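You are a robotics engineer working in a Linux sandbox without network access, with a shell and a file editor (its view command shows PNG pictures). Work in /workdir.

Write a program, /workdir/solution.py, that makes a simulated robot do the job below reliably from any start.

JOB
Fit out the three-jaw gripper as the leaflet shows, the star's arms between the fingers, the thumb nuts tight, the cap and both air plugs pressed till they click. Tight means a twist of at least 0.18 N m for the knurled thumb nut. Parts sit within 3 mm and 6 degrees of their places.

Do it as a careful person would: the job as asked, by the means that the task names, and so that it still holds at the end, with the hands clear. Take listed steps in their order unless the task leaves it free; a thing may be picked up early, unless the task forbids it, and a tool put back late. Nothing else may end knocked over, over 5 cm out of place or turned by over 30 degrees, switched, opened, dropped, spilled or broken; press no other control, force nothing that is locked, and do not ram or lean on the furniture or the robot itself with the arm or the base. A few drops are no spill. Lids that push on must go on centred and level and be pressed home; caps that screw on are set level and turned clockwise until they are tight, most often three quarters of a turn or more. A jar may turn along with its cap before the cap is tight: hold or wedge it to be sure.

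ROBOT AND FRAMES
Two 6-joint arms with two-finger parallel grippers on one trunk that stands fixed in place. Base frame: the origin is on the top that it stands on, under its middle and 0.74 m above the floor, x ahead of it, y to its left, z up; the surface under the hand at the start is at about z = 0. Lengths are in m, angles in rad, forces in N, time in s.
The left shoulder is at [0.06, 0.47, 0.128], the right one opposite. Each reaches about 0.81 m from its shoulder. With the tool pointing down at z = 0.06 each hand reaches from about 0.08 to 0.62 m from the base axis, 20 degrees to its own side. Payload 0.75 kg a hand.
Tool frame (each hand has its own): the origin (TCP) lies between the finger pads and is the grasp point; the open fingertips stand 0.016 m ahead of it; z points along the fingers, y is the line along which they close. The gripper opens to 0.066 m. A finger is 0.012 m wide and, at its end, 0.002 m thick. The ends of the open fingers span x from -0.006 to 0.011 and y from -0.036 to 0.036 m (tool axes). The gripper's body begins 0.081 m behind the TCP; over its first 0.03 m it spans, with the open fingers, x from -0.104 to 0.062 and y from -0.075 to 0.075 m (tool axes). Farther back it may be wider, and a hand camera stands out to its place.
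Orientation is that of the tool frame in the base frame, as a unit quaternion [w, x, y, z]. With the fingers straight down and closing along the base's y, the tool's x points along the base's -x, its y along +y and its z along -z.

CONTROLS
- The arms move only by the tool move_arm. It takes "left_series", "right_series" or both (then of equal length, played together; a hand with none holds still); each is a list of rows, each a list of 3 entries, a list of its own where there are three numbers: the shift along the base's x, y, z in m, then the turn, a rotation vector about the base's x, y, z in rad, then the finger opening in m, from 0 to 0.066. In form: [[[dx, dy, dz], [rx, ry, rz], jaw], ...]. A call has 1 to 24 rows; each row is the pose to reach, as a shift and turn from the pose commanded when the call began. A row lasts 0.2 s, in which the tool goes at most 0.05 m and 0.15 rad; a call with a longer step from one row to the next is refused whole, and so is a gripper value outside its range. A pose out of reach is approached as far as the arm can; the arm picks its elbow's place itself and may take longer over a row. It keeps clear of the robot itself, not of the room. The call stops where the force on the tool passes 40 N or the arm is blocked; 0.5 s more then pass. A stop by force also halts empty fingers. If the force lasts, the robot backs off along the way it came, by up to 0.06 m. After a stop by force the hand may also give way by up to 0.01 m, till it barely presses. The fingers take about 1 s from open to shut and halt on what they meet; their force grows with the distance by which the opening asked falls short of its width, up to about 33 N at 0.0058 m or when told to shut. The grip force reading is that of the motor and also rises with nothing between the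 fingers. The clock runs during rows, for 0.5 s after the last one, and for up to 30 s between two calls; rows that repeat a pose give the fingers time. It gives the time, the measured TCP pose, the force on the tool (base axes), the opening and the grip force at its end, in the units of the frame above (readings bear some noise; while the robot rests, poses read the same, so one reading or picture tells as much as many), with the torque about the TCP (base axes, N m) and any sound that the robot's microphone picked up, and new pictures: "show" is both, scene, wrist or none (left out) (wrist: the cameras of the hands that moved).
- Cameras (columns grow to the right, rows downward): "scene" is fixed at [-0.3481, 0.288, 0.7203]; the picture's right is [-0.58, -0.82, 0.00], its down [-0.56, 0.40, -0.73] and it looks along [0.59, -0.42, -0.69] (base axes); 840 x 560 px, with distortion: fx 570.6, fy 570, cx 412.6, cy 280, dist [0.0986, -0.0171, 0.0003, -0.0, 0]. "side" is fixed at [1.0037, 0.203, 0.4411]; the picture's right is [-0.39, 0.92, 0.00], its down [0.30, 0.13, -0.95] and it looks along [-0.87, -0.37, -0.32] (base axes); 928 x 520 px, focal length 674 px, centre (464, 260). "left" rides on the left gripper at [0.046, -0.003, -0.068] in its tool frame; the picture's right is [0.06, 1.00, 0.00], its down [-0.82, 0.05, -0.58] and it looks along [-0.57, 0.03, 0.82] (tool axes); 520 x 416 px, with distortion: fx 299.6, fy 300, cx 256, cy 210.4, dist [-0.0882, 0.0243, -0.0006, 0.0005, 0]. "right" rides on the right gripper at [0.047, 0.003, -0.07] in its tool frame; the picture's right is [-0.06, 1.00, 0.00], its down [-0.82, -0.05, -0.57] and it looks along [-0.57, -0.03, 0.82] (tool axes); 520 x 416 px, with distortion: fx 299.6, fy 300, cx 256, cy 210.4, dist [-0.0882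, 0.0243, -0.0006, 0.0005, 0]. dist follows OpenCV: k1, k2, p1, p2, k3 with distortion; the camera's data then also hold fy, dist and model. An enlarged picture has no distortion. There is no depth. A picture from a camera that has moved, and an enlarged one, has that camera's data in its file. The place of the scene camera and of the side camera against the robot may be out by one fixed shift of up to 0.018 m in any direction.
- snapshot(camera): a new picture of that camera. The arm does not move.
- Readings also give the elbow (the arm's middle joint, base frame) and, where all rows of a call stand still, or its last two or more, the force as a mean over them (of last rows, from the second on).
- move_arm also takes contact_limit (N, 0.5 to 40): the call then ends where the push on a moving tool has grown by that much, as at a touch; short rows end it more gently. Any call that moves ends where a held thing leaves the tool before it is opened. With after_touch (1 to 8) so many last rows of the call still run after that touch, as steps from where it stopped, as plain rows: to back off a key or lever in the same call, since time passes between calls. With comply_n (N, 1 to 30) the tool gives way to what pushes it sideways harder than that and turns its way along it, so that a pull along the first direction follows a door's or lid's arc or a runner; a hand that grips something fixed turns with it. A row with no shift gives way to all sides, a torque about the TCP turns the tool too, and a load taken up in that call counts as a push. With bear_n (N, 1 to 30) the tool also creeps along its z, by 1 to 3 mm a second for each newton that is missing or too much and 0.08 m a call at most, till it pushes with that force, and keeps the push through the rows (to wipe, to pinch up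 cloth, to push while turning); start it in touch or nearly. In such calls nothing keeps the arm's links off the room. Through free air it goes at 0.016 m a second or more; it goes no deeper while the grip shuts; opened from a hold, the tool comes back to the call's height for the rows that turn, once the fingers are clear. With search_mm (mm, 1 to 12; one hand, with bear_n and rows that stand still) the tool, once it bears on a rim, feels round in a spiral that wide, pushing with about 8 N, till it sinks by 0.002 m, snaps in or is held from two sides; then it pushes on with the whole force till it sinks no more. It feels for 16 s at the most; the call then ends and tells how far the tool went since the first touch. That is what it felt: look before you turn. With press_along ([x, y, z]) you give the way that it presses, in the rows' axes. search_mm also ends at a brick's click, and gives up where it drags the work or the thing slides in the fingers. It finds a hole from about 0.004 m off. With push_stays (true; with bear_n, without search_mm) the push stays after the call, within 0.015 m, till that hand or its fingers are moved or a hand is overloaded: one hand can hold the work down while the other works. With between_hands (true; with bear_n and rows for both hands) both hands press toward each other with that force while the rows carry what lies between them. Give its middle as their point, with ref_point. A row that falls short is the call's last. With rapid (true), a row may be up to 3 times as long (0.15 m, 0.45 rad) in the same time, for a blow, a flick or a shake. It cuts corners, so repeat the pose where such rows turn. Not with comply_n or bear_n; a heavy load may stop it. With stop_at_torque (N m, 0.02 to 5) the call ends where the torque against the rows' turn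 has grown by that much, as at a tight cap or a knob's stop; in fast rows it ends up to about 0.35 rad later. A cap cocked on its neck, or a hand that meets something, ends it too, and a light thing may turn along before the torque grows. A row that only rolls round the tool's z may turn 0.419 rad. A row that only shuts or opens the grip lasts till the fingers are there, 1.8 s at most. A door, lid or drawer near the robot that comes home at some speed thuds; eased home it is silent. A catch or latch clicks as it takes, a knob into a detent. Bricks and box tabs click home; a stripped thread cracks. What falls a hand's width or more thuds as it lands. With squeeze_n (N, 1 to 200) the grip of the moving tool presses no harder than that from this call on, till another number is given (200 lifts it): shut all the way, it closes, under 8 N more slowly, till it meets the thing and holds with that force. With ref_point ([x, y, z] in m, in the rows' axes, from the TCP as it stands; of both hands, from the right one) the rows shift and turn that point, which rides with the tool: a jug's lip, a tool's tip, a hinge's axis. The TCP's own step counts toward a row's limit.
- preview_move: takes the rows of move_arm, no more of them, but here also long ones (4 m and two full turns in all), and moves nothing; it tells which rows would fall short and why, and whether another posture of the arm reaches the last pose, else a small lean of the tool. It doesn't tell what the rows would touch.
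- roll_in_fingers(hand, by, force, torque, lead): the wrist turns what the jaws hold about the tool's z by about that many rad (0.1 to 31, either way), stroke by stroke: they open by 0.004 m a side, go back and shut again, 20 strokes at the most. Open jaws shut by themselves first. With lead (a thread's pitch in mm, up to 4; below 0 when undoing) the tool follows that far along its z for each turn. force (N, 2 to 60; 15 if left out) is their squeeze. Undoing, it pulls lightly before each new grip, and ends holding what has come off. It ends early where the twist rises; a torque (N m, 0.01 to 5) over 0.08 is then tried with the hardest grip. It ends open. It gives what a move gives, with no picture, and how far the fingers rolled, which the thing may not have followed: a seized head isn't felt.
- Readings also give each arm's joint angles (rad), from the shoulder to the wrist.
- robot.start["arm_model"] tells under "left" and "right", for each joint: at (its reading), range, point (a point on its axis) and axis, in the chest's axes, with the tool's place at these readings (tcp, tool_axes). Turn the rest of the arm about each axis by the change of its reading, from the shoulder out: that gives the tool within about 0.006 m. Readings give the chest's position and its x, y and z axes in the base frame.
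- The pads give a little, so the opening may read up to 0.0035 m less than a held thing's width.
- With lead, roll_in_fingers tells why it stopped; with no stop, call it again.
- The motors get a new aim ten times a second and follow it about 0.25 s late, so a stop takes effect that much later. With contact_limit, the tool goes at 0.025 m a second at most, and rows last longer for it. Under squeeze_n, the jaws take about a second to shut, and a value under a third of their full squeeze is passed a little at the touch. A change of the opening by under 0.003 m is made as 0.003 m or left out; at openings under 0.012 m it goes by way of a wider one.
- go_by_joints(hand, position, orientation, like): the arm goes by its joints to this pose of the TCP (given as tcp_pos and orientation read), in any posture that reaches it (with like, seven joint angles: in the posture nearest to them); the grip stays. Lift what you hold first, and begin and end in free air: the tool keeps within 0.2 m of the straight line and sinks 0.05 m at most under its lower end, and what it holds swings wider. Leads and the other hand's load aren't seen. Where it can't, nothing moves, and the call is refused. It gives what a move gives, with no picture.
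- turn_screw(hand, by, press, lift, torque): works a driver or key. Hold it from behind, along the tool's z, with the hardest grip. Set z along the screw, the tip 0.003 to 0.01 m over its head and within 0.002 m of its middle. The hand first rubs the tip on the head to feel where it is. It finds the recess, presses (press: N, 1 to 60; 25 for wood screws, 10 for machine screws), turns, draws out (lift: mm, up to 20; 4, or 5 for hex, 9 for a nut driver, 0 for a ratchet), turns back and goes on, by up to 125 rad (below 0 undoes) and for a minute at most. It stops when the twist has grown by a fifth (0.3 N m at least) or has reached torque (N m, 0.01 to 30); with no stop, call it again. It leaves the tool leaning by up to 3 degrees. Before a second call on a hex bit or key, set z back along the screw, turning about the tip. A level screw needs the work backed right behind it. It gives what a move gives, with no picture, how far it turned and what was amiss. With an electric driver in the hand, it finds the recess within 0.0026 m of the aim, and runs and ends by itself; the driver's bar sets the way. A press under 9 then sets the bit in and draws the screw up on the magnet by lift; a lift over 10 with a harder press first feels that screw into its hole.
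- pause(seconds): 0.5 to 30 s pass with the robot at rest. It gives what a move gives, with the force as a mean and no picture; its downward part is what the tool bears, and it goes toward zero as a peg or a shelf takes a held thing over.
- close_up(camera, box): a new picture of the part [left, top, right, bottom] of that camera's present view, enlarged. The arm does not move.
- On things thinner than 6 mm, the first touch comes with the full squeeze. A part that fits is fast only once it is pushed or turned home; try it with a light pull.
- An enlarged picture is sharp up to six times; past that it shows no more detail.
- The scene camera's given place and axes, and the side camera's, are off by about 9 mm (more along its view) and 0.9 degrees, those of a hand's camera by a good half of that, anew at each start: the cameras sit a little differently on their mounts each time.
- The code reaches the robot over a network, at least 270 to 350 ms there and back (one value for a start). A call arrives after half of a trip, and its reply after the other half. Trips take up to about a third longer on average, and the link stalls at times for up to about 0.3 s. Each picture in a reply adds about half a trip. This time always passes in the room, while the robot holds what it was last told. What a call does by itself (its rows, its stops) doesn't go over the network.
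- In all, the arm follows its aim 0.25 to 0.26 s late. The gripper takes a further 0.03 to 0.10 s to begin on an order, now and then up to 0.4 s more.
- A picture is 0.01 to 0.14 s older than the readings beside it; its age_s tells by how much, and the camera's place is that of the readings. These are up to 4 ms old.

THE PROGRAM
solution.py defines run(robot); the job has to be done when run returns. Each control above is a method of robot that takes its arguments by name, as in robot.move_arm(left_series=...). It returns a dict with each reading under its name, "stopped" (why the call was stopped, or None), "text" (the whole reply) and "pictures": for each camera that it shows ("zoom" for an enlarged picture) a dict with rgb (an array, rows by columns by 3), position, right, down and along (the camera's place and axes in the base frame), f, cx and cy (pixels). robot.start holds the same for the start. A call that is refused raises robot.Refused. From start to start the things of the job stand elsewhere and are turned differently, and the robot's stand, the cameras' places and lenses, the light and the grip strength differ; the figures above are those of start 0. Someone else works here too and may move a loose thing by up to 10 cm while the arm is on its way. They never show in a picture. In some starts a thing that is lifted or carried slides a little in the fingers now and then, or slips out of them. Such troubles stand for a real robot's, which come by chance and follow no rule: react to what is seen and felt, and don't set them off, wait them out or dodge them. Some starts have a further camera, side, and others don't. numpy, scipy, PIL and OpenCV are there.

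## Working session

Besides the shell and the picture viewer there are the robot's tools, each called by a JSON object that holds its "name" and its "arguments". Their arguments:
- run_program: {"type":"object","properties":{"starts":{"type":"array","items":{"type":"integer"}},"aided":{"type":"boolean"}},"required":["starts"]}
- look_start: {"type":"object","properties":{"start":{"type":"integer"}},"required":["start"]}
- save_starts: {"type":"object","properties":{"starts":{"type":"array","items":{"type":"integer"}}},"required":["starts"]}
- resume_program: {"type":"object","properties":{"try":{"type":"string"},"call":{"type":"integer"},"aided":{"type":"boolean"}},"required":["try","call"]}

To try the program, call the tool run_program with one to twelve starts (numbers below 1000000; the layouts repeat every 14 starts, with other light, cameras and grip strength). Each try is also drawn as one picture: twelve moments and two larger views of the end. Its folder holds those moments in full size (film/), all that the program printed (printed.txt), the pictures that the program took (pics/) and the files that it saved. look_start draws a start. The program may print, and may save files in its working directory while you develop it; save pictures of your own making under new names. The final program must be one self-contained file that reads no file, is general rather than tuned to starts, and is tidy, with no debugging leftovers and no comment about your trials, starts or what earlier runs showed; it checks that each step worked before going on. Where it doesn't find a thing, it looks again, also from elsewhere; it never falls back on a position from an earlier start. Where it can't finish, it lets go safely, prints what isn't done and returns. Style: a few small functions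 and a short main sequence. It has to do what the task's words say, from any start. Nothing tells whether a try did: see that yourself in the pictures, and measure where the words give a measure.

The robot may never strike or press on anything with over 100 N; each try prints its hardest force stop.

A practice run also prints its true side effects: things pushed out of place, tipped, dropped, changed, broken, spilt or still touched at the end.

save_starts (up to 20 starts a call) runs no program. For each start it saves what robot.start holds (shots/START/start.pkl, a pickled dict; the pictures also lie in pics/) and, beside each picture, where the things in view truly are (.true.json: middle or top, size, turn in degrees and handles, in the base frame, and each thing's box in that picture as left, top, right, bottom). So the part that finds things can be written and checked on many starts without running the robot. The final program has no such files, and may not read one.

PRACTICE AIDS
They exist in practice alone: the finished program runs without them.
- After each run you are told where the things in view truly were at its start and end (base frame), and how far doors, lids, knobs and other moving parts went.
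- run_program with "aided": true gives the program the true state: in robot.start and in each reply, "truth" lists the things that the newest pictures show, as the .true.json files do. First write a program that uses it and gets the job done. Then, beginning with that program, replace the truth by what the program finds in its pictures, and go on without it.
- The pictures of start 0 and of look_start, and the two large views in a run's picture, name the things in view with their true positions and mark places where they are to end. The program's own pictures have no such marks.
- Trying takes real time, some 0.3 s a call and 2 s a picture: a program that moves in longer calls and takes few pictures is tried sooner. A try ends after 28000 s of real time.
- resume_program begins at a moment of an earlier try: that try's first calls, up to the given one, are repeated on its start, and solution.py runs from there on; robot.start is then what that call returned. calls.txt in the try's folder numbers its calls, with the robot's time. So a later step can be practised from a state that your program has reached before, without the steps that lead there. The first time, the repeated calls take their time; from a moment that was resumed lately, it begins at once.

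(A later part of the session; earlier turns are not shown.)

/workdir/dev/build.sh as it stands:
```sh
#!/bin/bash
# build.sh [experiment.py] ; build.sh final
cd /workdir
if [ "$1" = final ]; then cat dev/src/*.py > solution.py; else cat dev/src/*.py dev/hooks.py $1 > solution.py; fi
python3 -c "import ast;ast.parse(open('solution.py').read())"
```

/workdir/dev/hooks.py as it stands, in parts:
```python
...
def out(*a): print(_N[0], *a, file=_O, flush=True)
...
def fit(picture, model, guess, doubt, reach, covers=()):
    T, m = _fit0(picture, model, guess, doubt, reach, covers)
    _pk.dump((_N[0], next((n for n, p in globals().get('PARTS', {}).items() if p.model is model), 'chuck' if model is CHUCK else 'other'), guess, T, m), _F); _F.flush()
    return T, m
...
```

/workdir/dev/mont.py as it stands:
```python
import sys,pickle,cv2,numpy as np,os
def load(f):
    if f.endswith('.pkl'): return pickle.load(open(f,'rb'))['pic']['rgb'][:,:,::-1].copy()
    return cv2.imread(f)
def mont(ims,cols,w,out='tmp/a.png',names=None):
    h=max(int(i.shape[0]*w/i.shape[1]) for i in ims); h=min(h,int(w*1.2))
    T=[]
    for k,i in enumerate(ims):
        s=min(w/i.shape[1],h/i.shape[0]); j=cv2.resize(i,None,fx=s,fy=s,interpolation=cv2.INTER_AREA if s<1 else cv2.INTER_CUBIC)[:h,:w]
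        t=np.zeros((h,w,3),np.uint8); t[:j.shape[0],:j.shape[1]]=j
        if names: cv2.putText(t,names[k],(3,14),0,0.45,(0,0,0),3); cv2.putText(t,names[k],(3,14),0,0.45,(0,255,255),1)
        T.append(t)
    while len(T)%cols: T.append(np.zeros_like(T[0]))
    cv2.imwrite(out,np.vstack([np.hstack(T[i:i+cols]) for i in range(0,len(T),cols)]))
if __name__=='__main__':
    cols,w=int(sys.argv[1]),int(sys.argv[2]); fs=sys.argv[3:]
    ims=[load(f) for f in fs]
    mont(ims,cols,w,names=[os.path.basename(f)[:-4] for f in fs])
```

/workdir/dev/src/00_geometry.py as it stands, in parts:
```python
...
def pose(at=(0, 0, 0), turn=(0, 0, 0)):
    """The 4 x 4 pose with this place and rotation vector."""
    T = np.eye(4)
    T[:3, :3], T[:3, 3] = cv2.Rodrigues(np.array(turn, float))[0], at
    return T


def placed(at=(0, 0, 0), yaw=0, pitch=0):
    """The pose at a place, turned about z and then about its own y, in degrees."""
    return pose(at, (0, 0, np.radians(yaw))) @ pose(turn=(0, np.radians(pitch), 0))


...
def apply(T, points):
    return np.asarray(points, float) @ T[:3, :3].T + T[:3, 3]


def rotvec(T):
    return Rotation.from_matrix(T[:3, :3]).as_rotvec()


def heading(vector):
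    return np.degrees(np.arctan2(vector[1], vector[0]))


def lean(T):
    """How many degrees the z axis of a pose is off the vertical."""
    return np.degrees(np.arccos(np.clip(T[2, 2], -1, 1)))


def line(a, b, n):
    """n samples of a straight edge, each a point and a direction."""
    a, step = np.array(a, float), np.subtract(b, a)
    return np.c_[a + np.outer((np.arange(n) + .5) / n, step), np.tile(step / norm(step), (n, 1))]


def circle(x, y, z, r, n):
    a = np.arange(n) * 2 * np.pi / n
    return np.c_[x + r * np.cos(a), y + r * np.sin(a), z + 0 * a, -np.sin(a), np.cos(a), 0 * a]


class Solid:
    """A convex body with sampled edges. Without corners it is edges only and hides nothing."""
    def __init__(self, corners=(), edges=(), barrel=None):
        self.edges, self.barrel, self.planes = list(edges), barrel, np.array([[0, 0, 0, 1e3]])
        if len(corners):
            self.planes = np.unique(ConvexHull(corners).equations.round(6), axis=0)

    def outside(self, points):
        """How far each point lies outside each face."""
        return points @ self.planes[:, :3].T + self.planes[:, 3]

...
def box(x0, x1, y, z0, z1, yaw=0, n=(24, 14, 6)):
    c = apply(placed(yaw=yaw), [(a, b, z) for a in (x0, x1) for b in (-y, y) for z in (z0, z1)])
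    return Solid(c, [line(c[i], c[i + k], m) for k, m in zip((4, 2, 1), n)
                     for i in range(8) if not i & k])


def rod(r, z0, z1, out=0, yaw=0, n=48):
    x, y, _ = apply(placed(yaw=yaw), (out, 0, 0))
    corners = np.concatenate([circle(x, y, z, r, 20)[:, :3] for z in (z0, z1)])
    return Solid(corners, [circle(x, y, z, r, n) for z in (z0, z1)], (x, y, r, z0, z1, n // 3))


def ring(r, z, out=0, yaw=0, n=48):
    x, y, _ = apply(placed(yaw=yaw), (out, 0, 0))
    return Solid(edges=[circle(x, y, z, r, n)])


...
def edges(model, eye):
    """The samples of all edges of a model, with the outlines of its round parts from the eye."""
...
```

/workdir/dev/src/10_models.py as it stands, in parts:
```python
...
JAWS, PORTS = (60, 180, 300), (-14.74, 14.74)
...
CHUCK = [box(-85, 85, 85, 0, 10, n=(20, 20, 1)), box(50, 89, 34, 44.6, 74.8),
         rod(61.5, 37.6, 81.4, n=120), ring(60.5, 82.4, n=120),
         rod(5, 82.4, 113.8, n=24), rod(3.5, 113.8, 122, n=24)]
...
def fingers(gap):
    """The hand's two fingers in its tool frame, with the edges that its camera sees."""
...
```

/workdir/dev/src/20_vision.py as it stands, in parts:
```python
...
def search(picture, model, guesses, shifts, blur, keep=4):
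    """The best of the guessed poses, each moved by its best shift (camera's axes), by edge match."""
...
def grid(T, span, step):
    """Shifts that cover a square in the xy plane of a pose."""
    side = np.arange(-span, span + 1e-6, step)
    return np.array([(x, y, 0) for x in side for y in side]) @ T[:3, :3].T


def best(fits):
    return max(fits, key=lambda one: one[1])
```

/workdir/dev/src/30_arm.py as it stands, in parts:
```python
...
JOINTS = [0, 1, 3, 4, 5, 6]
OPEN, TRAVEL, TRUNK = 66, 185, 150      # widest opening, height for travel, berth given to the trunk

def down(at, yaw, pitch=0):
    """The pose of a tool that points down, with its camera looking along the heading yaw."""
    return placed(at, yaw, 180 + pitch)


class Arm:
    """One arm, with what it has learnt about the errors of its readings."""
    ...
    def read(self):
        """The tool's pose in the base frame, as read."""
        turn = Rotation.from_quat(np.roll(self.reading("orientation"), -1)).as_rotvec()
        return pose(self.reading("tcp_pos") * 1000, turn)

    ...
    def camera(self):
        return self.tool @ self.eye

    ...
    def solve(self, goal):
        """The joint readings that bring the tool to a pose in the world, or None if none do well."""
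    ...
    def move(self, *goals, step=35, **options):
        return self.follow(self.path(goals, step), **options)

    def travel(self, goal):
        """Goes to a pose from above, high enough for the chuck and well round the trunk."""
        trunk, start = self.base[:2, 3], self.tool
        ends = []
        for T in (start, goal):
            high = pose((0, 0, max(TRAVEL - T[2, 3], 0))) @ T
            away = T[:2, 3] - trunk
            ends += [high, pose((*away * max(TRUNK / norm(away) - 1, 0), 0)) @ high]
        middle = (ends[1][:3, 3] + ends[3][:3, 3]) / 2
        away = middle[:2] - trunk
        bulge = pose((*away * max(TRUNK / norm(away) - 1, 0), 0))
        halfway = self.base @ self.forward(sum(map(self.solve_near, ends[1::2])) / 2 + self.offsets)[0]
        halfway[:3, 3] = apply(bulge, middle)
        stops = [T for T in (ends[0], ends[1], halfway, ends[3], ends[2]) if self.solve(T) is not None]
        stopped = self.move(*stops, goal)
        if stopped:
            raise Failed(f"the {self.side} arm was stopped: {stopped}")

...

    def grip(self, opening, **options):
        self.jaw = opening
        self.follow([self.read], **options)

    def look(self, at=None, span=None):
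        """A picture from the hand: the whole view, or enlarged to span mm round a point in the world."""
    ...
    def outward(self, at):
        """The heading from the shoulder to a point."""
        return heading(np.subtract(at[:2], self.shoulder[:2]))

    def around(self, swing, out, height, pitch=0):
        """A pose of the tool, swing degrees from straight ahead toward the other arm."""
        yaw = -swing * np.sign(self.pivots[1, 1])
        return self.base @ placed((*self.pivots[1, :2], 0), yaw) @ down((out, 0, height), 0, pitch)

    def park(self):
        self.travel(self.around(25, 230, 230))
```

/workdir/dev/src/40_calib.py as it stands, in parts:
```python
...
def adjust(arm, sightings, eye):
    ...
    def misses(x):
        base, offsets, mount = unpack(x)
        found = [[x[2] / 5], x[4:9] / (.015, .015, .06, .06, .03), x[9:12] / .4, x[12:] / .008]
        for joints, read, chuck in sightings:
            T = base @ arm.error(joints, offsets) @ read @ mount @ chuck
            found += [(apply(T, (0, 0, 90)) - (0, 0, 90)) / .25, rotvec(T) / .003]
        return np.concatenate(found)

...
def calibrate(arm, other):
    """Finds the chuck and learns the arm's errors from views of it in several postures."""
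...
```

View /workdir/tmp/a.png

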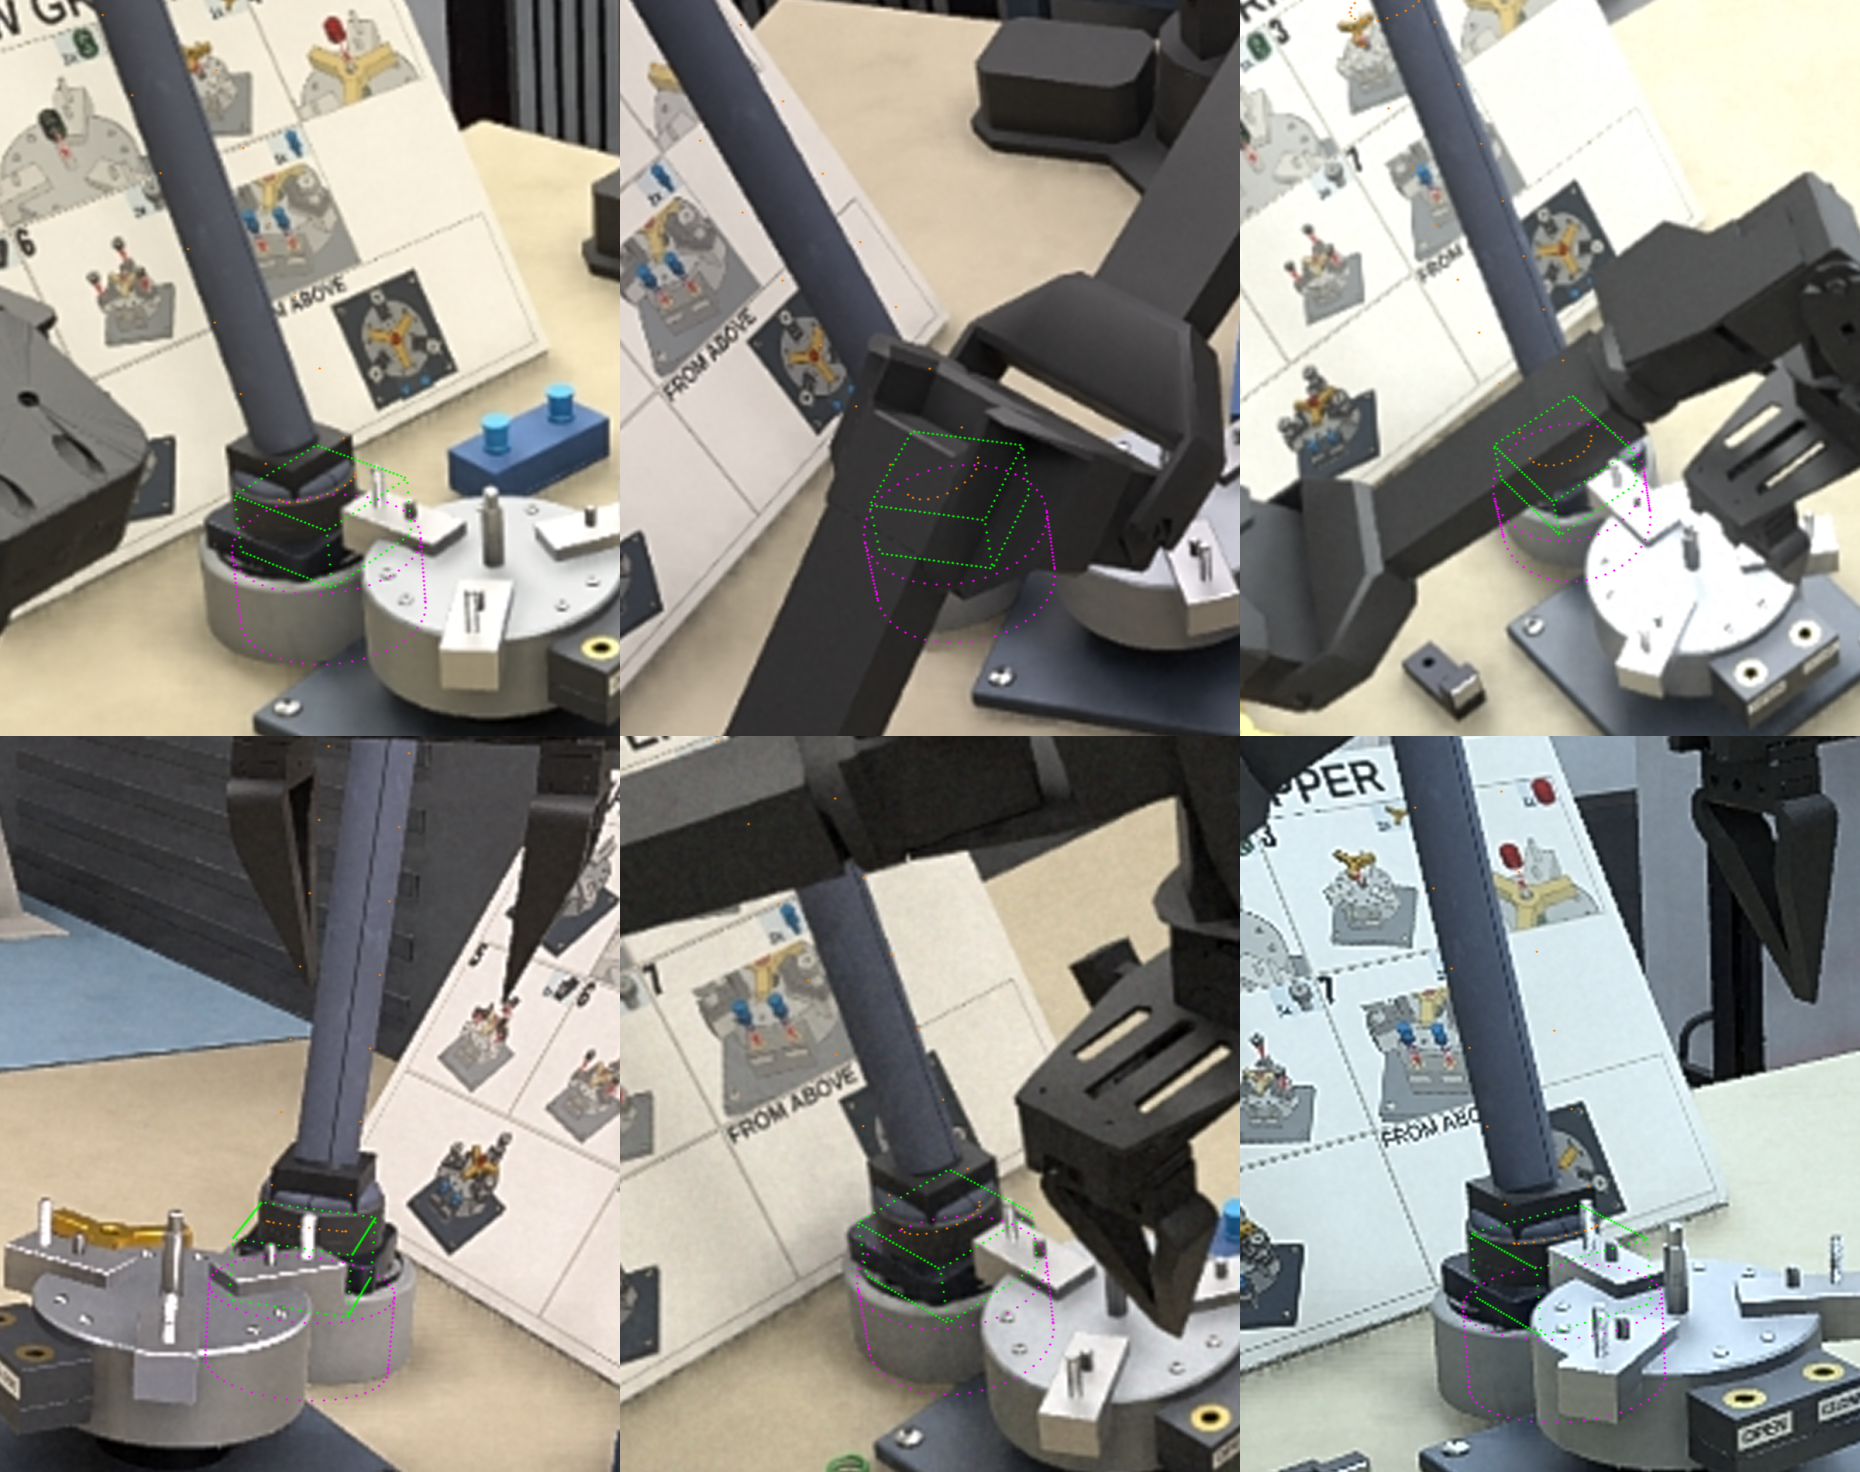

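```bash
cd /workdir && cat > dev/src/15_parts.py <<'EOF'
class Part:
    """A kind of part. Its frame has its origin under the hole or stem that it is fitted by.

    pinches: the places where fingertips can take it, each with the heading of the tool and the width
    entry: the height of the origin as it first meets the chuck
    """

    def __init__(self, name, model, turns, pinches, entry):
        self.name, self.model, self.entry = name, model, entry
        self.twins = [placed(yaw=yaw) for yaw in range(0, 360, 360 // turns)]
        self.round, self.pinches = turns > 3, pinches
        corners = np.concatenate([solid.corners for solid in model])
        self.corners, self.middle = corners, (corners.min(0) + corners.max(0)) / 2


SPRING = Part("spring", [rod(9.4, .5, 17.5), ring(7.5, 17.3)], 24, [((0, 0, 9), 0, 19)], 123)
STAR = Part("star", [rod(14, 0, 12), ring(6, 12)] + [box(10, 47.4, 6.2, .5, 11.5, jaw + 60) for jaw in JAWS],
            3, [((24, 0, 7), yaw, 12.4) for yaw in (0, 180)], 123)
CAP = Part("cap", [rod(9, 0, 12.1), ring(7, 14.1)], 24, [((0, 0, 8), 0, 18)], 123)
FINGER = Part("finger", [box(-38.8, 11.9, 10.95, 0, 11.9), box(-37.4, -27.4, 10.9, 11.9, 29.8),
                         box(-38.9, -37.4, 9, 13.8, 28.8, n=(1, 14, 6)),
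                         ring(3.6, 11.9, 0, n=24), ring(3.6, 11.9, -19, n=24)],
              1, [((-12, 0, 8), yaw, 22) for yaw in (0, 180)], 113)
NUT = Part("nut", [rod(7.4, 0, 19.2, n=24), rod(13.1, 19.2, 29.1, n=24), ring(12, 30), ring(3.27, 30, n=24)],
           24, [((0, 0, 23), 0, 26)], 113)
PLUG = Part("plug", [rod(4, 0, 16, n=24), rod(8, 16, 19), rod(6.9, 19, 31, n=24), rod(8, 31, 34)],
            24, [((0, 0, 26), 0, 15)], 74.8)
TRUNK = [rod(48, 0, 50, -15), box(-50, 15, 32, 50, 105),
         Solid(np.r_[circle(-20, 0, 100, 20, 12), circle(-125, 0, 480, 20, 12)][:, :3],
               [line(p[:3], p[:3] + (-105, 0, 380), 50) for p in circle(-20, 0, 100, 20, 12)])]


EOF
python3 - <<'EOF'
p='dev/src/00_geometry.py'; s=open(p).read()
s=s.replace("""        self.edges, self.barrel, self.planes = list(edges), barrel, np.array([[0, 0, 0, 1e3]])
""","""        self.corners, self.edges, self.barrel = np.reshape(corners, (-1, 3)), list(edges), barrel
        self.planes = np.array([[0, 0, 0, 1e3]])
""")
open(p,'w').write(s)
p='dev/src/30_arm.py'; s=open(p).read()
s=s.replace("OPEN, TRAVEL, TRUNK = 66, 185, 150 ","OPEN, TRAVEL, BERTH = 66, 185, 150 ").replace("max(TRUNK /","max(BERTH /")
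s=s.replace("""    def grip(self""","""    def settle(self, goal, within, tries=8):
        \"\"\"Corrects the place of the tool, never upward, until it is this near to a goal across.\"\"\"
        for _ in range(tries):
            tool = self.tool
            miss = goal[:3, 3] - tool[:3, 3]
            if norm(miss[:2]) < within and miss[2] > -2 * within - .5 and norm(rotvec(goal @ inv(tool))) < .02:
                return True
            self.move(pose((0, 0, -np.clip(miss[2], 0, 3))) @ goal, step=4)
        return False

    def grip(self""")
open(p,'w').write(s)
EOF
cat > dev/src/50_plan.py <<'EOF'
# ---------------------------------------------------------------- planning

BODY = box(-104, 62, 75, -200, -81)
PAD = np.array([0, 0, 11])      # the point of the tool that is brought to a part's pinch


class Thing:
    """A part that lies somewhere."""

    def __init__(self, part, T):
        self.part, self.pose = part, T

    @property
    def middle(self):
        return apply(self.pose, self.part.middle)


def cloud(model, T):
    return apply(T, edges(model, np.array([0, 0, 1e3]))[:, :3])


def room(tool, gap, points):
    """How far the hand stays from these points and from the table."""
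    hand = [*fingers(gap), BODY]
    local = apply(inv(tool), points)
    lowest = apply(tool, np.concatenate([solid.corners for solid in hand]))[:, 2].min()
    return min([solid.outside(local).max(1).min() for solid in hand] + [10 * lowest])


def grips(part):
    """The poses of the tool in a part's frame that can hold it, each with the width held."""
    return [(down(at, yaw, pitch) @ pose(-PAD), width)
            for at, yaw, width in part.pinches for pitch in (0, -15, 15, -30, 30, -45, 45)]


def effort(arm, tool, gap, points):
    """What speaks against a pose of the tool: infinite where it cannot be taken."""
    tilt, clear = 180 - lean(tool), room(tool, gap, points)
    if tilt > 56 or clear < 1 or arm.solve(tool) is None or arm.solve(pose((0, 0, 30)) @ tool) is None:
        return np.inf
    roll = (heading(-tool[:, 0]) - arm.outward(tool[:3, 3]) + 180) % 360 - 180
    return tilt / 10 + abs(roll) / 90 + 15 / clear + (norm(tool[:3, 3] - arm.shoulder) / 500) ** 6


def easiest(arm, part, T, grip, gap, points):
    """The least effort to hold a part at T by a grip, and which of its like poses gives it."""
    return min(((effort(arm, T @ twin @ grip, gap, points), T @ twin) for twin in part.twins),
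               key=lambda one: one[0])


EOF
cat > dev/e6.py <<'EOF'
PARTS={p.name:p for p in (SPRING,STAR,CAP,FINGER,NUT,PLUG)}
def save(tag,**st):
    _pk.dump(st,open(f'ck_{tag}.pkl','wb')); out('CHECKPOINT',tag)
def arms_state(arms): return [dict(base=a.base,mean_base=a.mean_base,offsets=a.offsets,eye=a.eye,read_eye=a.read_eye,jaw=a.jaw) for a in arms]
def run(robot):
    L, R = Arm(robot, 'left'), Arm(robot, 'right')
    R.park()
    for arm, other in ((L, None), (R, L)):
        calibrate(arm, other)
        out('CAL', arm.side, inv(arm.base)[:3, 3], 'offs', np.degrees(arm.offsets), 'mount', arm.result.x[9:12], np.degrees(arm.result.x[12:]), 'res', abs(arm.result.fun[12:]).max().round(1))
        for swing in (95, 65, 35):
            arm.travel(arm.around(swing, 190, 310)); arm.look(); out('SURVEY')
        arm.park()
    save('cal',arms=arms_state((L,R)))
EOF
dev/build.sh dev/e6.py
```

```text
(no output)
```

{"name": "run_program", "arguments": {"starts": [13,5,1,10,7,2]}}

```text
start 13: the program ran to its end; ended at 109 s after 44 calls; force stops 0; side effects: none; picture: runs/009_start13/film.png
truly, at the start (base frame, m): green spring middle [0.254, 0.206, 0.009], turned 92.0 degrees; pusher star middle [0.157, -0.19, 0.006], turned 140.0 degrees; gripper finger middle [0.287, -0.145, 0.015], turned 57.0 degrees; gripper finger middle [0.265, -0.213, 0.015], turned 175.0 degrees; gripper finger middle [0.283, -0.269, 0.015], turned -167.0 degrees; red cap middle [0.201, 0.22, 0.019], turned -97.0 degrees; knurled thumb nut middle [0.124, 0.153, 0.027], turned 177.0 degrees; knurled thumb nut middle [0.126, 0.208, 0.027], turned 177.0 degrees; knurled thumb nut middle [0.148, 0.263, 0.027], turned 141.0 degrees; blue air plug middle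 [0.007, 0.155, 0.027], turned 170.0 degrees; blue air plug middle [0.016, 0.204, 0.027], turned 170.0 degrees; parts board middle [0.154, 0.207, 0.01], turned 87.0 degrees
truly, at the end (base frame, m): green spring middle [0.254, 0.206, 0.009], turned 92.0 degrees; pusher star middle [0.157, -0.19, 0.006], turned 140.0 degrees; gripper finger middle [0.287, -0.145, 0.015], turned 57.0 degrees; gripper finger middle [0.265, -0.213, 0.015], turned 175.0 degrees; gripper finger middle [0.283, -0.269, 0.015], turned -167.0 degrees; red cap middle [0.201, 0.22, 0.019], turned -97.0 degrees; knurled thumb nut middle [0.124, 0.153, 0.027], turned 177.0 degrees; knurled thumb nut middle [0.126, 0.208, 0.027], turned 177.0 degrees; knurled thumb nut middle [0.148, 0.263, 0.027], turned 141.0 degrees; blue air plug middle [0.007, 0.155, 0.027], turned 170.0 degrees; blue air plug middle [0.016, 0.204, 0.027], turned 170.0 degrees; parts board middle [0.154, 0.207, 0.01], turned 87.0 degrees; plug holder middle [0.011, 0.18, 0.013], turned 80.0 degrees

start 5: the program ran to its end; ended at 113 s after 44 calls; force stops 0; side effects: none; picture: runs/009_start5/film.png
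truly, at the start (base frame, m): green spring middle [0.016, 0.219, 0.009], turned 91.0 degrees; pusher star middle [0.1, -0.196, 0.006], turned 135.0 degrees; gripper finger middle [0.208, -0.084, 0.015], turned 159.0 degrees; gripper finger middle [0.288, -0.175, 0.015], turned 152.0 degrees; gripper finger middle [0.257, -0.293, 0.015], turned -74.0 degrees; red cap middle [0.353, 0.181, 0.019], turned -147.0 degrees; knurled thumb nut middle [0.335, 0.104, 0.027], turned -147.0 degrees; knurled thumb nut middle [0.306, 0.15, 0.027], turned -147.0 degrees; knurled thumb nut middle [0.276, 0.196, 0.027], turned -147.0 degrees; blue air plug middle [0.132, 0.28, 0.027], turned 145.0 degrees; blue air plug middle [0.161, 0.32, 0.027], turned 145.0 degrees; parts board middle [0.329, 0.165, 0.01], turned 123.0 degrees; plug holder middle [0.146, 0.3, 0.013], turned 55.0 degrees
truly, at the end (base frame, m): green spring middle [0.016, 0.219, 0.009], turned 91.0 degrees; pusher star middle [0.1, -0.196, 0.006], turned 135.0 degrees; gripper finger middle [0.208, -0.084, 0.015], turned 159.0 degrees; gripper finger middle [0.288, -0.175, 0.015], turned 152.0 degrees; gripper finger middle [0.257, -0.293, 0.015], turned -74.0 degrees; red cap middle [0.353, 0.181, 0.019], turned -147.0 degrees; knurled thumb nut middle [0.335, 0.104, 0.027], turned -147.0 degrees; knurled thumb nut middle [0.306, 0.15, 0.027], turned -147.0 degrees; knurled thumb nut middle [0.276, 0.196, 0.027], turned -147.0 degrees; blue air plug middle [0.132, 0.28, 0.027], turned 145.0 degrees; blue air plug middle [0.161, 0.32, 0.027], turned 145.0 degrees; plug holder middle [0.146, 0.3, 0.013], turned 55.0 degrees; parts board middle [0.329, 0.165, 0.01], turned 123.0 degrees

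start 1: the program ran to its end; ended at 119 s after 46 calls; force stops 0; side effects: none; picture: runs/009_start1/film.png
truly, at the start (base frame, m): green spring middle [0.26, 0.273, 0.009], turned 1.0 degrees; pusher star middle [-0.094, -0.088, 0.006], turned 104.0 degrees; gripper finger middle [0.218, -0.185, 0.015], turned 139.0 degrees; gripper finger middle [0.06, -0.207, 0.015], turned -30.0 degrees; gripper finger middle [0.114, -0.306, 0.015], turned 169.0 degrees; red cap middle [0.426, -0.002, 0.019], turned 32.0 degrees; knurled thumb nut middle [0.347, 0.05, 0.027], turned 98.0 degrees; knurled thumb nut middle [0.401, 0.057, 0.027], turned 98.0 degrees; knurled thumb nut middle [0.456, 0.065, 0.027], turned 98.0 degrees; blue air plug middle [0.107, 0.136, 0.027], turned 163.0 degrees; blue air plug middle [0.122, 0.184, 0.027], turned 163.0 degrees; parts board middle [0.405, 0.03, 0.01], turned 8.0 degrees; plug holder middle [0.115, 0.16, 0.013], turned 73.0 degrees
truly, at the end (base frame, m): green spring middle [0.26, 0.273, 0.009], turned 1.0 degrees; pusher star middle [-0.094, -0.088, 0.006], turned 104.0 degrees; gripper finger middle [0.218, -0.185, 0.015], turned 139.0 degrees; gripper finger middle [0.06, -0.207, 0.015], turned -30.0 degrees; gripper finger middle [0.114, -0.306, 0.015], turned 169.0 degrees; red cap middle [0.426, -0.002, 0.019], turned 32.0 degrees; knurled thumb nut middle [0.347, 0.05, 0.027], turned 98.0 degrees; knurled thumb nut middle [0.401, 0.057, 0.027], turned 98.0 degrees; knurled thumb nut middle [0.456, 0.065, 0.027], turned 98.0 degrees; blue air plug middle [0.107, 0.136, 0.027], turned 163.0 degrees; blue air plug middle [0.122, 0.184, 0.027], turned 163.0 degrees; plug holder middle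 [0.115, 0.16, 0.013], turned 73.0 degrees; parts board middle [0.405, 0.03, 0.01], turned 8.0 degrees

start 10: the program ran to its end; ended at 116 s after 47 calls; force stops 0; side effects: none; picture: runs/009_start10/film.png
truly, at the start (base frame, m): green spring middle [-0.003, 0.105, 0.009], turned -102.0 degrees; pusher star middle [0.014, -0.301, 0.006], turned -24.0 degrees; gripper finger middle [0.21, -0.186, 0.015], turned -155.0 degrees; gripper finger middle [0.158, -0.276, 0.015], turned -180.0 degrees; gripper finger middle [0.247, -0.359, 0.015], turned -132.0 degrees; red cap middle [0.204, 0.129, 0.019], turned -176.0 degrees; knurled thumb nut middle [0.152, 0.071, 0.027], turned -176.0 degrees; knurled thumb nut middle [0.13, 0.131, 0.027], turned 160.0 degrees; knurled thumb nut middle [0.145, 0.18, 0.027], turned -176.0 degrees; blue air plug middle [0.067, 0.132, 0.027], turned 171.0 degrees; blue air plug middle [0.074, 0.181, 0.027], turned 171.0 degrees; parts board middle [0.176, 0.127, 0.01], turned 94.0 degrees; plug holder middle [0.07, 0.157, 0.013], turned 81.0 degrees
truly, at the end (base frame, m): green spring middle [-0.003, 0.105, 0.009], turned -102.0 degrees; pusher star middle [0.014, -0.301, 0.006], turned -24.0 degrees; gripper finger middle [0.21, -0.186, 0.015], turned -155.0 degrees; gripper finger middle [0.158, -0.276, 0.015], turned -180.0 degrees; gripper finger middle [0.247, -0.359, 0.015], turned -132.0 degrees; red cap middle [0.204, 0.129, 0.019], turned -176.0 degrees; knurled thumb nut middle [0.152, 0.071, 0.027], turned -176.0 degrees; knurled thumb nut middle [0.13, 0.131, 0.027], turned 160.0 degrees; knurled thumb nut middle [0.145, 0.18, 0.027], turned -176.0 degrees; blue air plug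 middle [0.067, 0.132, 0.027], turned 171.0 degrees; blue air plug middle [0.074, 0.181, 0.027], turned 171.0 degrees; parts board middle [0.176, 0.127, 0.01], turned 94.0 degrees; plug holder middle [0.07, 0.157, 0.013], turned 81.0 degrees

start 7: the program ran to its end; ended at 121 s after 47 calls; force stops 0; side effects: none; picture: runs/009_start7/film.png
truly, at the start (base frame, m): green spring middle [0.341, 0.294, 0.009], turned 7.0 degrees; pusher star middle [0.011, -0.196, 0.006], turned 101.0 degrees; gripper finger middle [0.188, -0.199, 0.015], turned 180.0 degrees; gripper finger middle [0.19, -0.156, 0.015], turned -177.0 degrees; gripper finger middle [0.284, -0.316, 0.015], turned -160.0 degrees; red cap middle [0.317, 0.206, 0.019], turned -170.0 degrees; knurled thumb nut middle [0.272, 0.142, 0.027], turned -170.0 degrees; knurled thumb nut middle [0.265, 0.185, 0.027], turned 53.0 degrees; knurled thumb nut middle [0.252, 0.25, 0.027], turned -170.0 degrees; blue air plug middle [0.145, 0.157, 0.027], turned -170.0 degrees; blue air plug middle [0.136, 0.206, 0.027], turned -170.0 degrees; parts board middle [0.29, 0.201, 0.01], turned 100.0 degrees; plug holder middle [0.141, 0.181, 0.013], turned 100.0 degrees
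truly, at the end (base frame, m): green spring middle [0.341, 0.294, 0.009], turned 7.0 degrees; pusher star middle [0.011, -0.196, 0.006], turned 101.0 degrees; gripper finger middle [0.188, -0.199, 0.015], turned 180.0 degrees; gripper finger middle [0.19, -0.156, 0.015], turned -177.0 degrees; gripper finger middle [0.284, -0.316, 0.015], turned -160.0 degrees; red cap middle [0.317, 0.206, 0.019], turned -170.0 degrees; knurled thumb nut middle [0.272, 0.142, 0.027], turned -170.0 degrees; knurled thumb nut middle [0.265, 0.185, 0.027], turned 53.0 degrees; knurled thumb nut middle [0.252, 0.25, 0.027], turned -170.0 degrees; blue air plug middle [0.145, 0.157, 0.027], turned -170.0 degrees; blue air plug middle [0.136, 0.206, 0.027], turned -170.0 degrees; parts board middle [0.29, 0.201, 0.01], turned 100.0 degrees; plug holder middle [0.141, 0.181, 0.013], turned 100.0 degrees

start 2: the program ran to its end; ended at 118 s after 46 calls; force stops 0; side effects: none; picture: runs/009_start2/film.png
truly, at the start (base frame, m): green spring middle [0.116, -0.118, 0.009], turned 45.0 degrees; pusher star middle [0.059, -0.266, 0.006], turned 95.0 degrees; gripper finger middle [0.221, -0.188, 0.015], turned -163.0 degrees; gripper finger middle [0.29, -0.123, 0.015], turned -175.0 degrees; gripper finger middle [0.231, -0.317, 0.015], turned 172.0 degrees; red cap middle [0.217, 0.206, 0.019], turned 59.0 degrees; knurled thumb nut middle [0.148, 0.161, 0.027], turned 155.0 degrees; knurled thumb nut middle [0.172, 0.211, 0.027], turned 155.0 degrees; knurled thumb nut middle [0.195, 0.26, 0.027], turned 155.0 degrees; blue air plug middle [0.019, 0.179, 0.027], turned 171.0 degrees; blue air plug middle [0.027, 0.229, 0.027], turned 171.0 degrees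; parts board middle [0.197, 0.199, 0.01], turned 65.0 degrees; plug holder middle [0.023, 0.204, 0.013], turned 81.0 degrees
truly, at the end (base frame, m): green spring middle [0.116, -0.118, 0.009], turned 45.0 degrees; pusher star middle [0.059, -0.266, 0.006], turned 95.0 degrees; gripper finger middle [0.221, -0.188, 0.015], turned -163.0 degrees; gripper finger middle [0.29, -0.123, 0.015], turned -175.0 degrees; gripper finger middle [0.231, -0.317, 0.015], turned 172.0 degrees; red cap middle [0.217, 0.206, 0.019], turned 59.0 degrees; knurled thumb nut middle [0.148, 0.161, 0.027], turned 155.0 degrees; knurled thumb nut middle [0.172, 0.211, 0.027], turned 155.0 degrees; knurled thumb nut middle [0.195, 0.26, 0.027], turned 155.0 degrees; blue air plug middle [0.019, 0.179, 0.027], turned 171.0 degrees; blue air plug middle [0.027, 0.229, 0.027], turned 171.0 degrees; parts board middle [0.197, 0.199, 0.01], turned 65.0 degrees; plug holder middle [0.023, 0.204, 0.013], turned 81.0 degrees
```

```bash
cd /workdir; grep -h CAL runs/009*/out.txt; for r in 13 5 1 10; do for n in $(grep SURVEY runs/009_start$r/out.txt | cut -d' ' -f1); do printf "runs/009_start$r/p%04d.pkl " $n; done; done > tmp/l.txt; python3 dev/mont.py 6 330 $(cat tmp/l.txt)
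```

```text
17 CAL left [146.03 -37.37  -2.43] offs [ 0.    0.16 -0.23  3.86  0.92  1.45] mount [-0.28 -0.3   0.15] [-0.12 -0.2  -0.09] res 1.8
39 CAL right [166.95 -37.78   0.87] offs [ 0.    0.25  0.03 -4.17  0.43 -5.31] mount [0.41 0.3  0.04] [ 0.11 -0.28 -0.21] res 1.5
18 CAL left [130.87 -63.3    0.24] offs [ 0.   -0.42  0.04  2.57 -1.15  5.29] mount [ 0.27  0.2  -0.17] [ 0.05 -0.23 -0.23] res 2.4
40 CAL right [134.31 -59.84  -0.21] offs [ 0.   -0.54  0.35  0.57 -0.2   0.87] mount [-0.72  0.34  0.15] [ 0.3  -0.15  0.06] res 1.7
15 CAL left [132.71 -10.71  -0.33] offs [ 0.   -0.25  0.04 -0.21  0.53  0.84] mount [-0.01 -0.51  0.  ] [-0.24  0.01 -0.05] res 2.9
37 CAL right [131.56  -7.87  -0.82] offs [ 0.   -0.25  0.14  0.65  0.23  1.71] mount [0.46 1.17 0.11] [-0.05  0.62  0.11] res 2.7
17 CAL left [129.52 -15.96   4.26] offs [ 0.   -0.04 -0.74  5.14 -1.    1.16] mount [-0.86  0.36  0.17] [-0.06 -0.13 -0.07] res 2.1
39 CAL right [138.75 -12.89   2.63] offs [ 0.    0.19 -0.19 -1.58  0.23  2.59] mount [-0.09 -0.41  0.07] [ 0.34 -0.02  0.16] res 1.4
15 CAL left [191.27  38.75   4.72] offs [ 0.    0.29 -0.97  0.34 -0.39 -1.37] mount [-1.43  0.01  0.27] [-0.29  0.06  0.09] res 3.2
37 CAL right [193.65  35.42  -0.53] offs [ 0.    0.32 -0.24 -2.77 -0.33 -0.02] mount [ 1.51 -0.55 -0.01] [0.42 0.3  0.01] res 2.8
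18 CAL left [140.16  -6.86  -0.11] offs [ 0.    0.08  0.31 -2.83  0.76  1.33] mount [-0.69 -0.48  0.06] [-0.18 -0.04 -0.1 ] res 2.0
40 CAL right [141.8  -15.32   2.5 ] offs [ 0.    0.2  -0.07 -4.02  0.79  0.59] mount [ 0.64 -0.26  0.04] [ 0.13 -0.3   0.04] res 1.4
```

View /workdir/tmp/a.png

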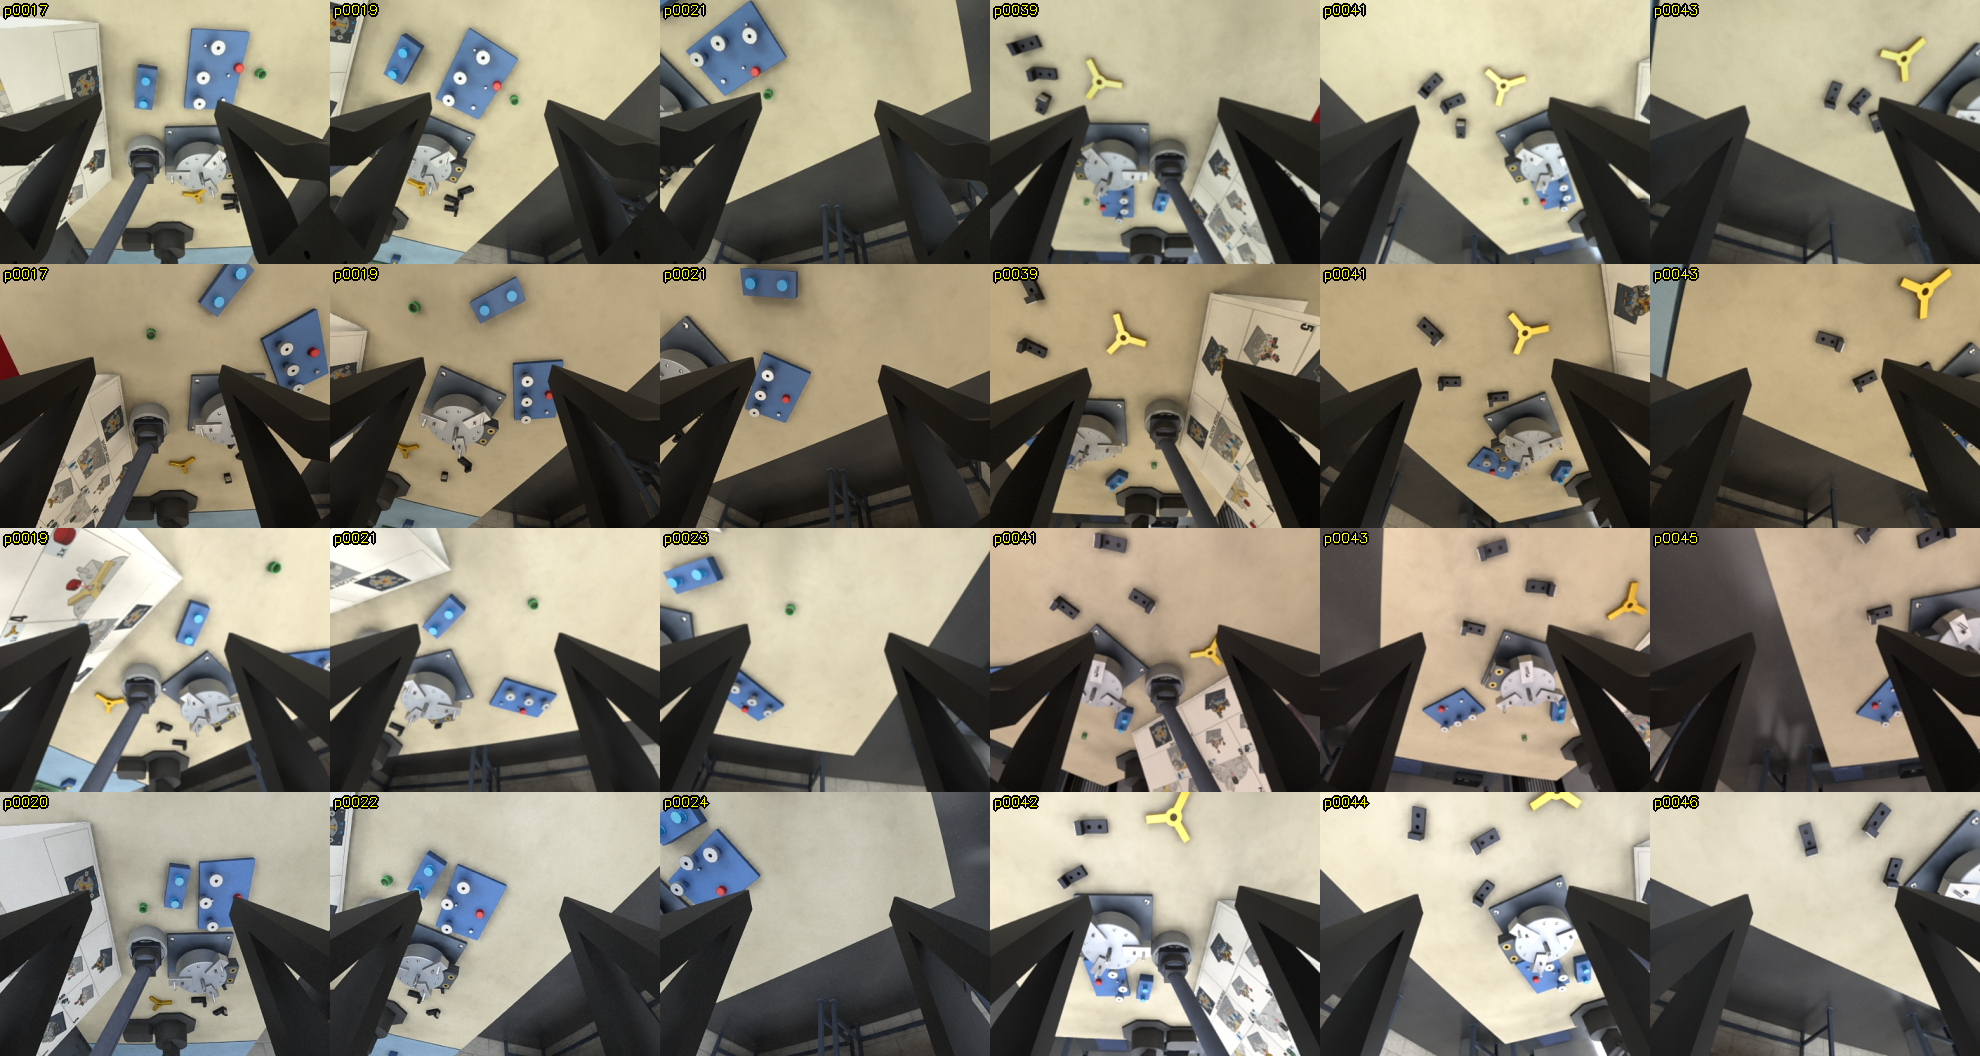

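```bash
cd /workdir && sed -i 's|found = \[\[x\[2\] / 5\]|found = [[x[2] / 1.5]|' dev/src/40_calib.py && cat >> dev/hooks.py <<'EOF'
PARTS={p.name:p for p in (SPRING,STAR,CAP,FINGER,NUT,PLUG)}
def save(tag,**st):
    _pk.dump(st,open(f'ck_{tag}.pkl','wb')); out('CHECKPOINT',tag)
def arms_state(arms): return [dict(base=a.base,mean_base=a.mean_base,offsets=a.offsets,eye=a.eye,read_eye=a.read_eye,jaw=a.jaw) for a in arms]
def restore(robot,f,start):
    st=_pk.load(open(f,'rb')); now=robot.start; s0=_pk.load(open(f'/workdir/shots/{start}/start.pkl','rb'))
    robot.start=s0; arms=[Arm(robot,'left'),Arm(robot,'right')]; robot.start=now
    for a,d in zip(arms,st['arms']): a.__dict__.update(d); a.reply={**s0,**now}
    return arms,st
def truth_things(start,arms):
    import json,glob
    seen={}
    for f in glob.glob(f'/workdir/shots/{start}/pics/*.true.json'):
        d=json.load(open(f)); d=d if isinstance(d,list) else d['things']
        for t in d: seen[(t['name'].split()[-1],tuple(t['centre']))]=t
    a,b=(x.shoulder for x in arms); B=placed((*(a+b)[:2]/2,0),heading(a-b)-90)@pose((-60,0,0)); o=[]
    for (n,c),t in sorted(seen.items()):
        if n in PARTS:
            p=PARTS[n]; o.append(Thing(p,B@placed(np.multiply(c,1e3),t['yaw'])@pose(-p.middle*(1,1,1) if n!='star' else (0,0,-6))))
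    return o,B
EOF
cat > dev/src/60_work.py <<'EOF'
# ---------------------------------------------------------------- handling

def sight(arm, part, T, span, doubt):
    """A part's pose in the world from a close-up, given its rough pose, and how well it matches."""
    picture = arm.look(apply(T, part.middle), norm(np.ptp(part.corners, axis=0)) + 2 * span + 15)
    covers, guess = arm.covers()[:1], inv(arm.camera) @ T
    found = search(picture, part.model, [guess], grid(guess, span, 1), .8)
    T, match = best(fit(picture, part.model, T, doubt, 2.5, covers) for T in found + [guess])
    return arm.camera @ T, match


def trim(arm, at):
    """Makes the world agree with the chuck as the hand sees it now near a point."""
    picture = arm.look(at, 130)
    guess = inv(arm.camera) @ pose(at)
    model = CHUCK
    T, match = fit(picture, model, inv(arm.camera), (3, 3, 3, .3, .3, .3), 3, arm.covers())
    out('trim', round(match, 2), apply(arm.camera @ T, at) - at, np.degrees(rotvec(arm.camera @ T)))
    if match > .35:
        arm.base = inv(arm.camera @ T) @ arm.base
    return match


def pick(arm, thing, grip, width):
    part = thing.part
    arm.jaw, arm.base = width + 16, arm.mean_base
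    arm.travel(thing.pose @ grip @ pose((0, 0, -50)))
    T, match = sight(arm, part, thing.pose, 14, (5, 5, 2, .7, .7, .01 if part.round else 5))
    out('sight', part.name, round(match, 2), T[:3, 3], T[:3, 3] - thing.pose[:3, 3], np.degrees(rotvec(inv(thing.pose) @ T)))
    thing.pose = placed(T[:3, 3], heading(T[:, 0]))
    tool = thing.pose @ grip
    arm.settle(tool @ pose((0, 0, -22)), 1.5)
    arm.move(tool @ pose((0, 0, -5)), step=6)
    arm.settle(tool, .7)
    arm.grip(0)
    arm.held = part, inv(arm.tool) @ thing.pose
    arm.move(pose((0, 0, 35)) @ arm.tool, step=6)


def inspect(arm):
    part, held = arm.held
    T, match = sight(arm, part, arm.tool @ held, 3, (2, 2, 1.5, 2, 2, .01 if part.round else 2))
    arm.held = part, inv(arm.tool) @ T
    out('inspect', round(match, 2), arm.held[1][:3, 3], arm.held[1][:3, 3] - held[:3, 3], np.degrees(rotvec(inv(held) @ arm.held[1])))
    return match


def part_at(arm):
    return arm.tool @ arm.held[1]


def present(arm, goal):
    """Brings the held part to just over its place."""
    part = arm.held[0]

    def above(height):
        return pose((0, 0, part.entry + height - goal[2, 3])) @ goal @ inv(arm.held[1])

    arm.travel(above(22))
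    arm.settle(above(12), 1.5)
    inspect(arm)
    trim(arm, np.r_[goal[:2, 3], part.entry])
    for height, within in ((7, .6), (4, .4), (2.5, .3)):
        arm.settle(above(height), within)
        out('at', part_at(arm)[:3, 3] - goal[:3, 3], np.degrees(rotvec(inv(goal) @ part_at(arm))))


EOF
cat > dev/e7.py <<'EOF'
def obstacles(things,B,skip): return np.concatenate([cloud(CHUCK,np.eye(4)),cloud(TRUNK,B)]+[cloud(t.part.model,t.pose) for t in things if t is not skip])
def plan(arms,thing,goal,pts):
    part=thing.part; opts=[]
    for arm in arms:
        for grip,w in grips(part):
            a,T=easiest(arm,part,thing.pose,grip,w+16,pts)
            if a<np.inf:
                b,G=easiest(arm,part,goal,grip,w+8,pts); opts.append((a+b,arm,grip,w,T,G))
    return min(opts,key=lambda o:o[0])
def lower(arm,goal,step=2,extra=6):
    z=part_at(arm)[2,3]
    while z>goal[2,3]-extra:
        P=part_at(arm); d=np.r_[np.clip(goal[:2,3]-P[:2,3],-.5,.5)*.7,-step]; z-=step
        arm.move(pose(d)@arm.tool); out('at',part_at(arm)[:3,3]-goal[:3,3],'cmd %.1f'%(z-goal[2,3]))
        if part_at(arm)[2,3]-z>12: break
def run(robot):
    S=5
    arms,st=restore(robot,f'/workdir/runs/009_start{S}/ck_cal.pkl',S)
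    things,B=truth_things(S,arms)
    for name,goal,extra in (('spring',placed((0,0,82.4)),0),('star',placed((0,0,100.4)),2),('cap',placed((0,0,113)),10)):
        thing=next(t for t in things if t.part.name==name)
        t0=_tm.time(); c,arm,grip,w,thing.pose,goal=plan(arms,thing,goal,obstacles(things,B,thing))
        out('PLAN',name,arm.side,c,_tm.time()-t0)
        if name=='star':
            arm.travel(thing.pose@grip@pose((0,0,-90))); pic=arm.look(thing.middle,160)
            gs=[inv(arm.camera)@thing.pose@placed(yaw=y) for y in range(0,120,6)]
            T,m=best(fit(pic,STAR.model,T,(5,5,3,1,1,5),3) for T in search(pic,STAR.model,gs,grid(gs[0],24,1.5),1.5)); T=arm.camera@T; thing.pose=placed(T[:3,3],heading(T[:,0]))
            c,arm,grip,w,thing.pose,goal=plan([arm],thing,goal,obstacles(things,B,thing))
        pick(arm,thing,grip,w); inspect(arm); present(arm,goal); arm.look(goal[:3,3]+(0,0,30),90)
        lower(arm,goal,3 if name!='cap' else 2,extra); arm.look(goal[:3,3],90)
        arm.grip(w+8); arm.held=None; thing.pose=goal; arm.move(pose((0,0,45))@arm.tool,step=8); arm.look(goal[:3,3],110); arm.park()
        save(name,arms=arms_state(arms))
EOF
dev/build.sh dev/e7.py; tail -2 runs/009_start5/calls.txt | cut -c1-200
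```

```text
43 109.5 s snapshot
44 112.6 s move_arm
```

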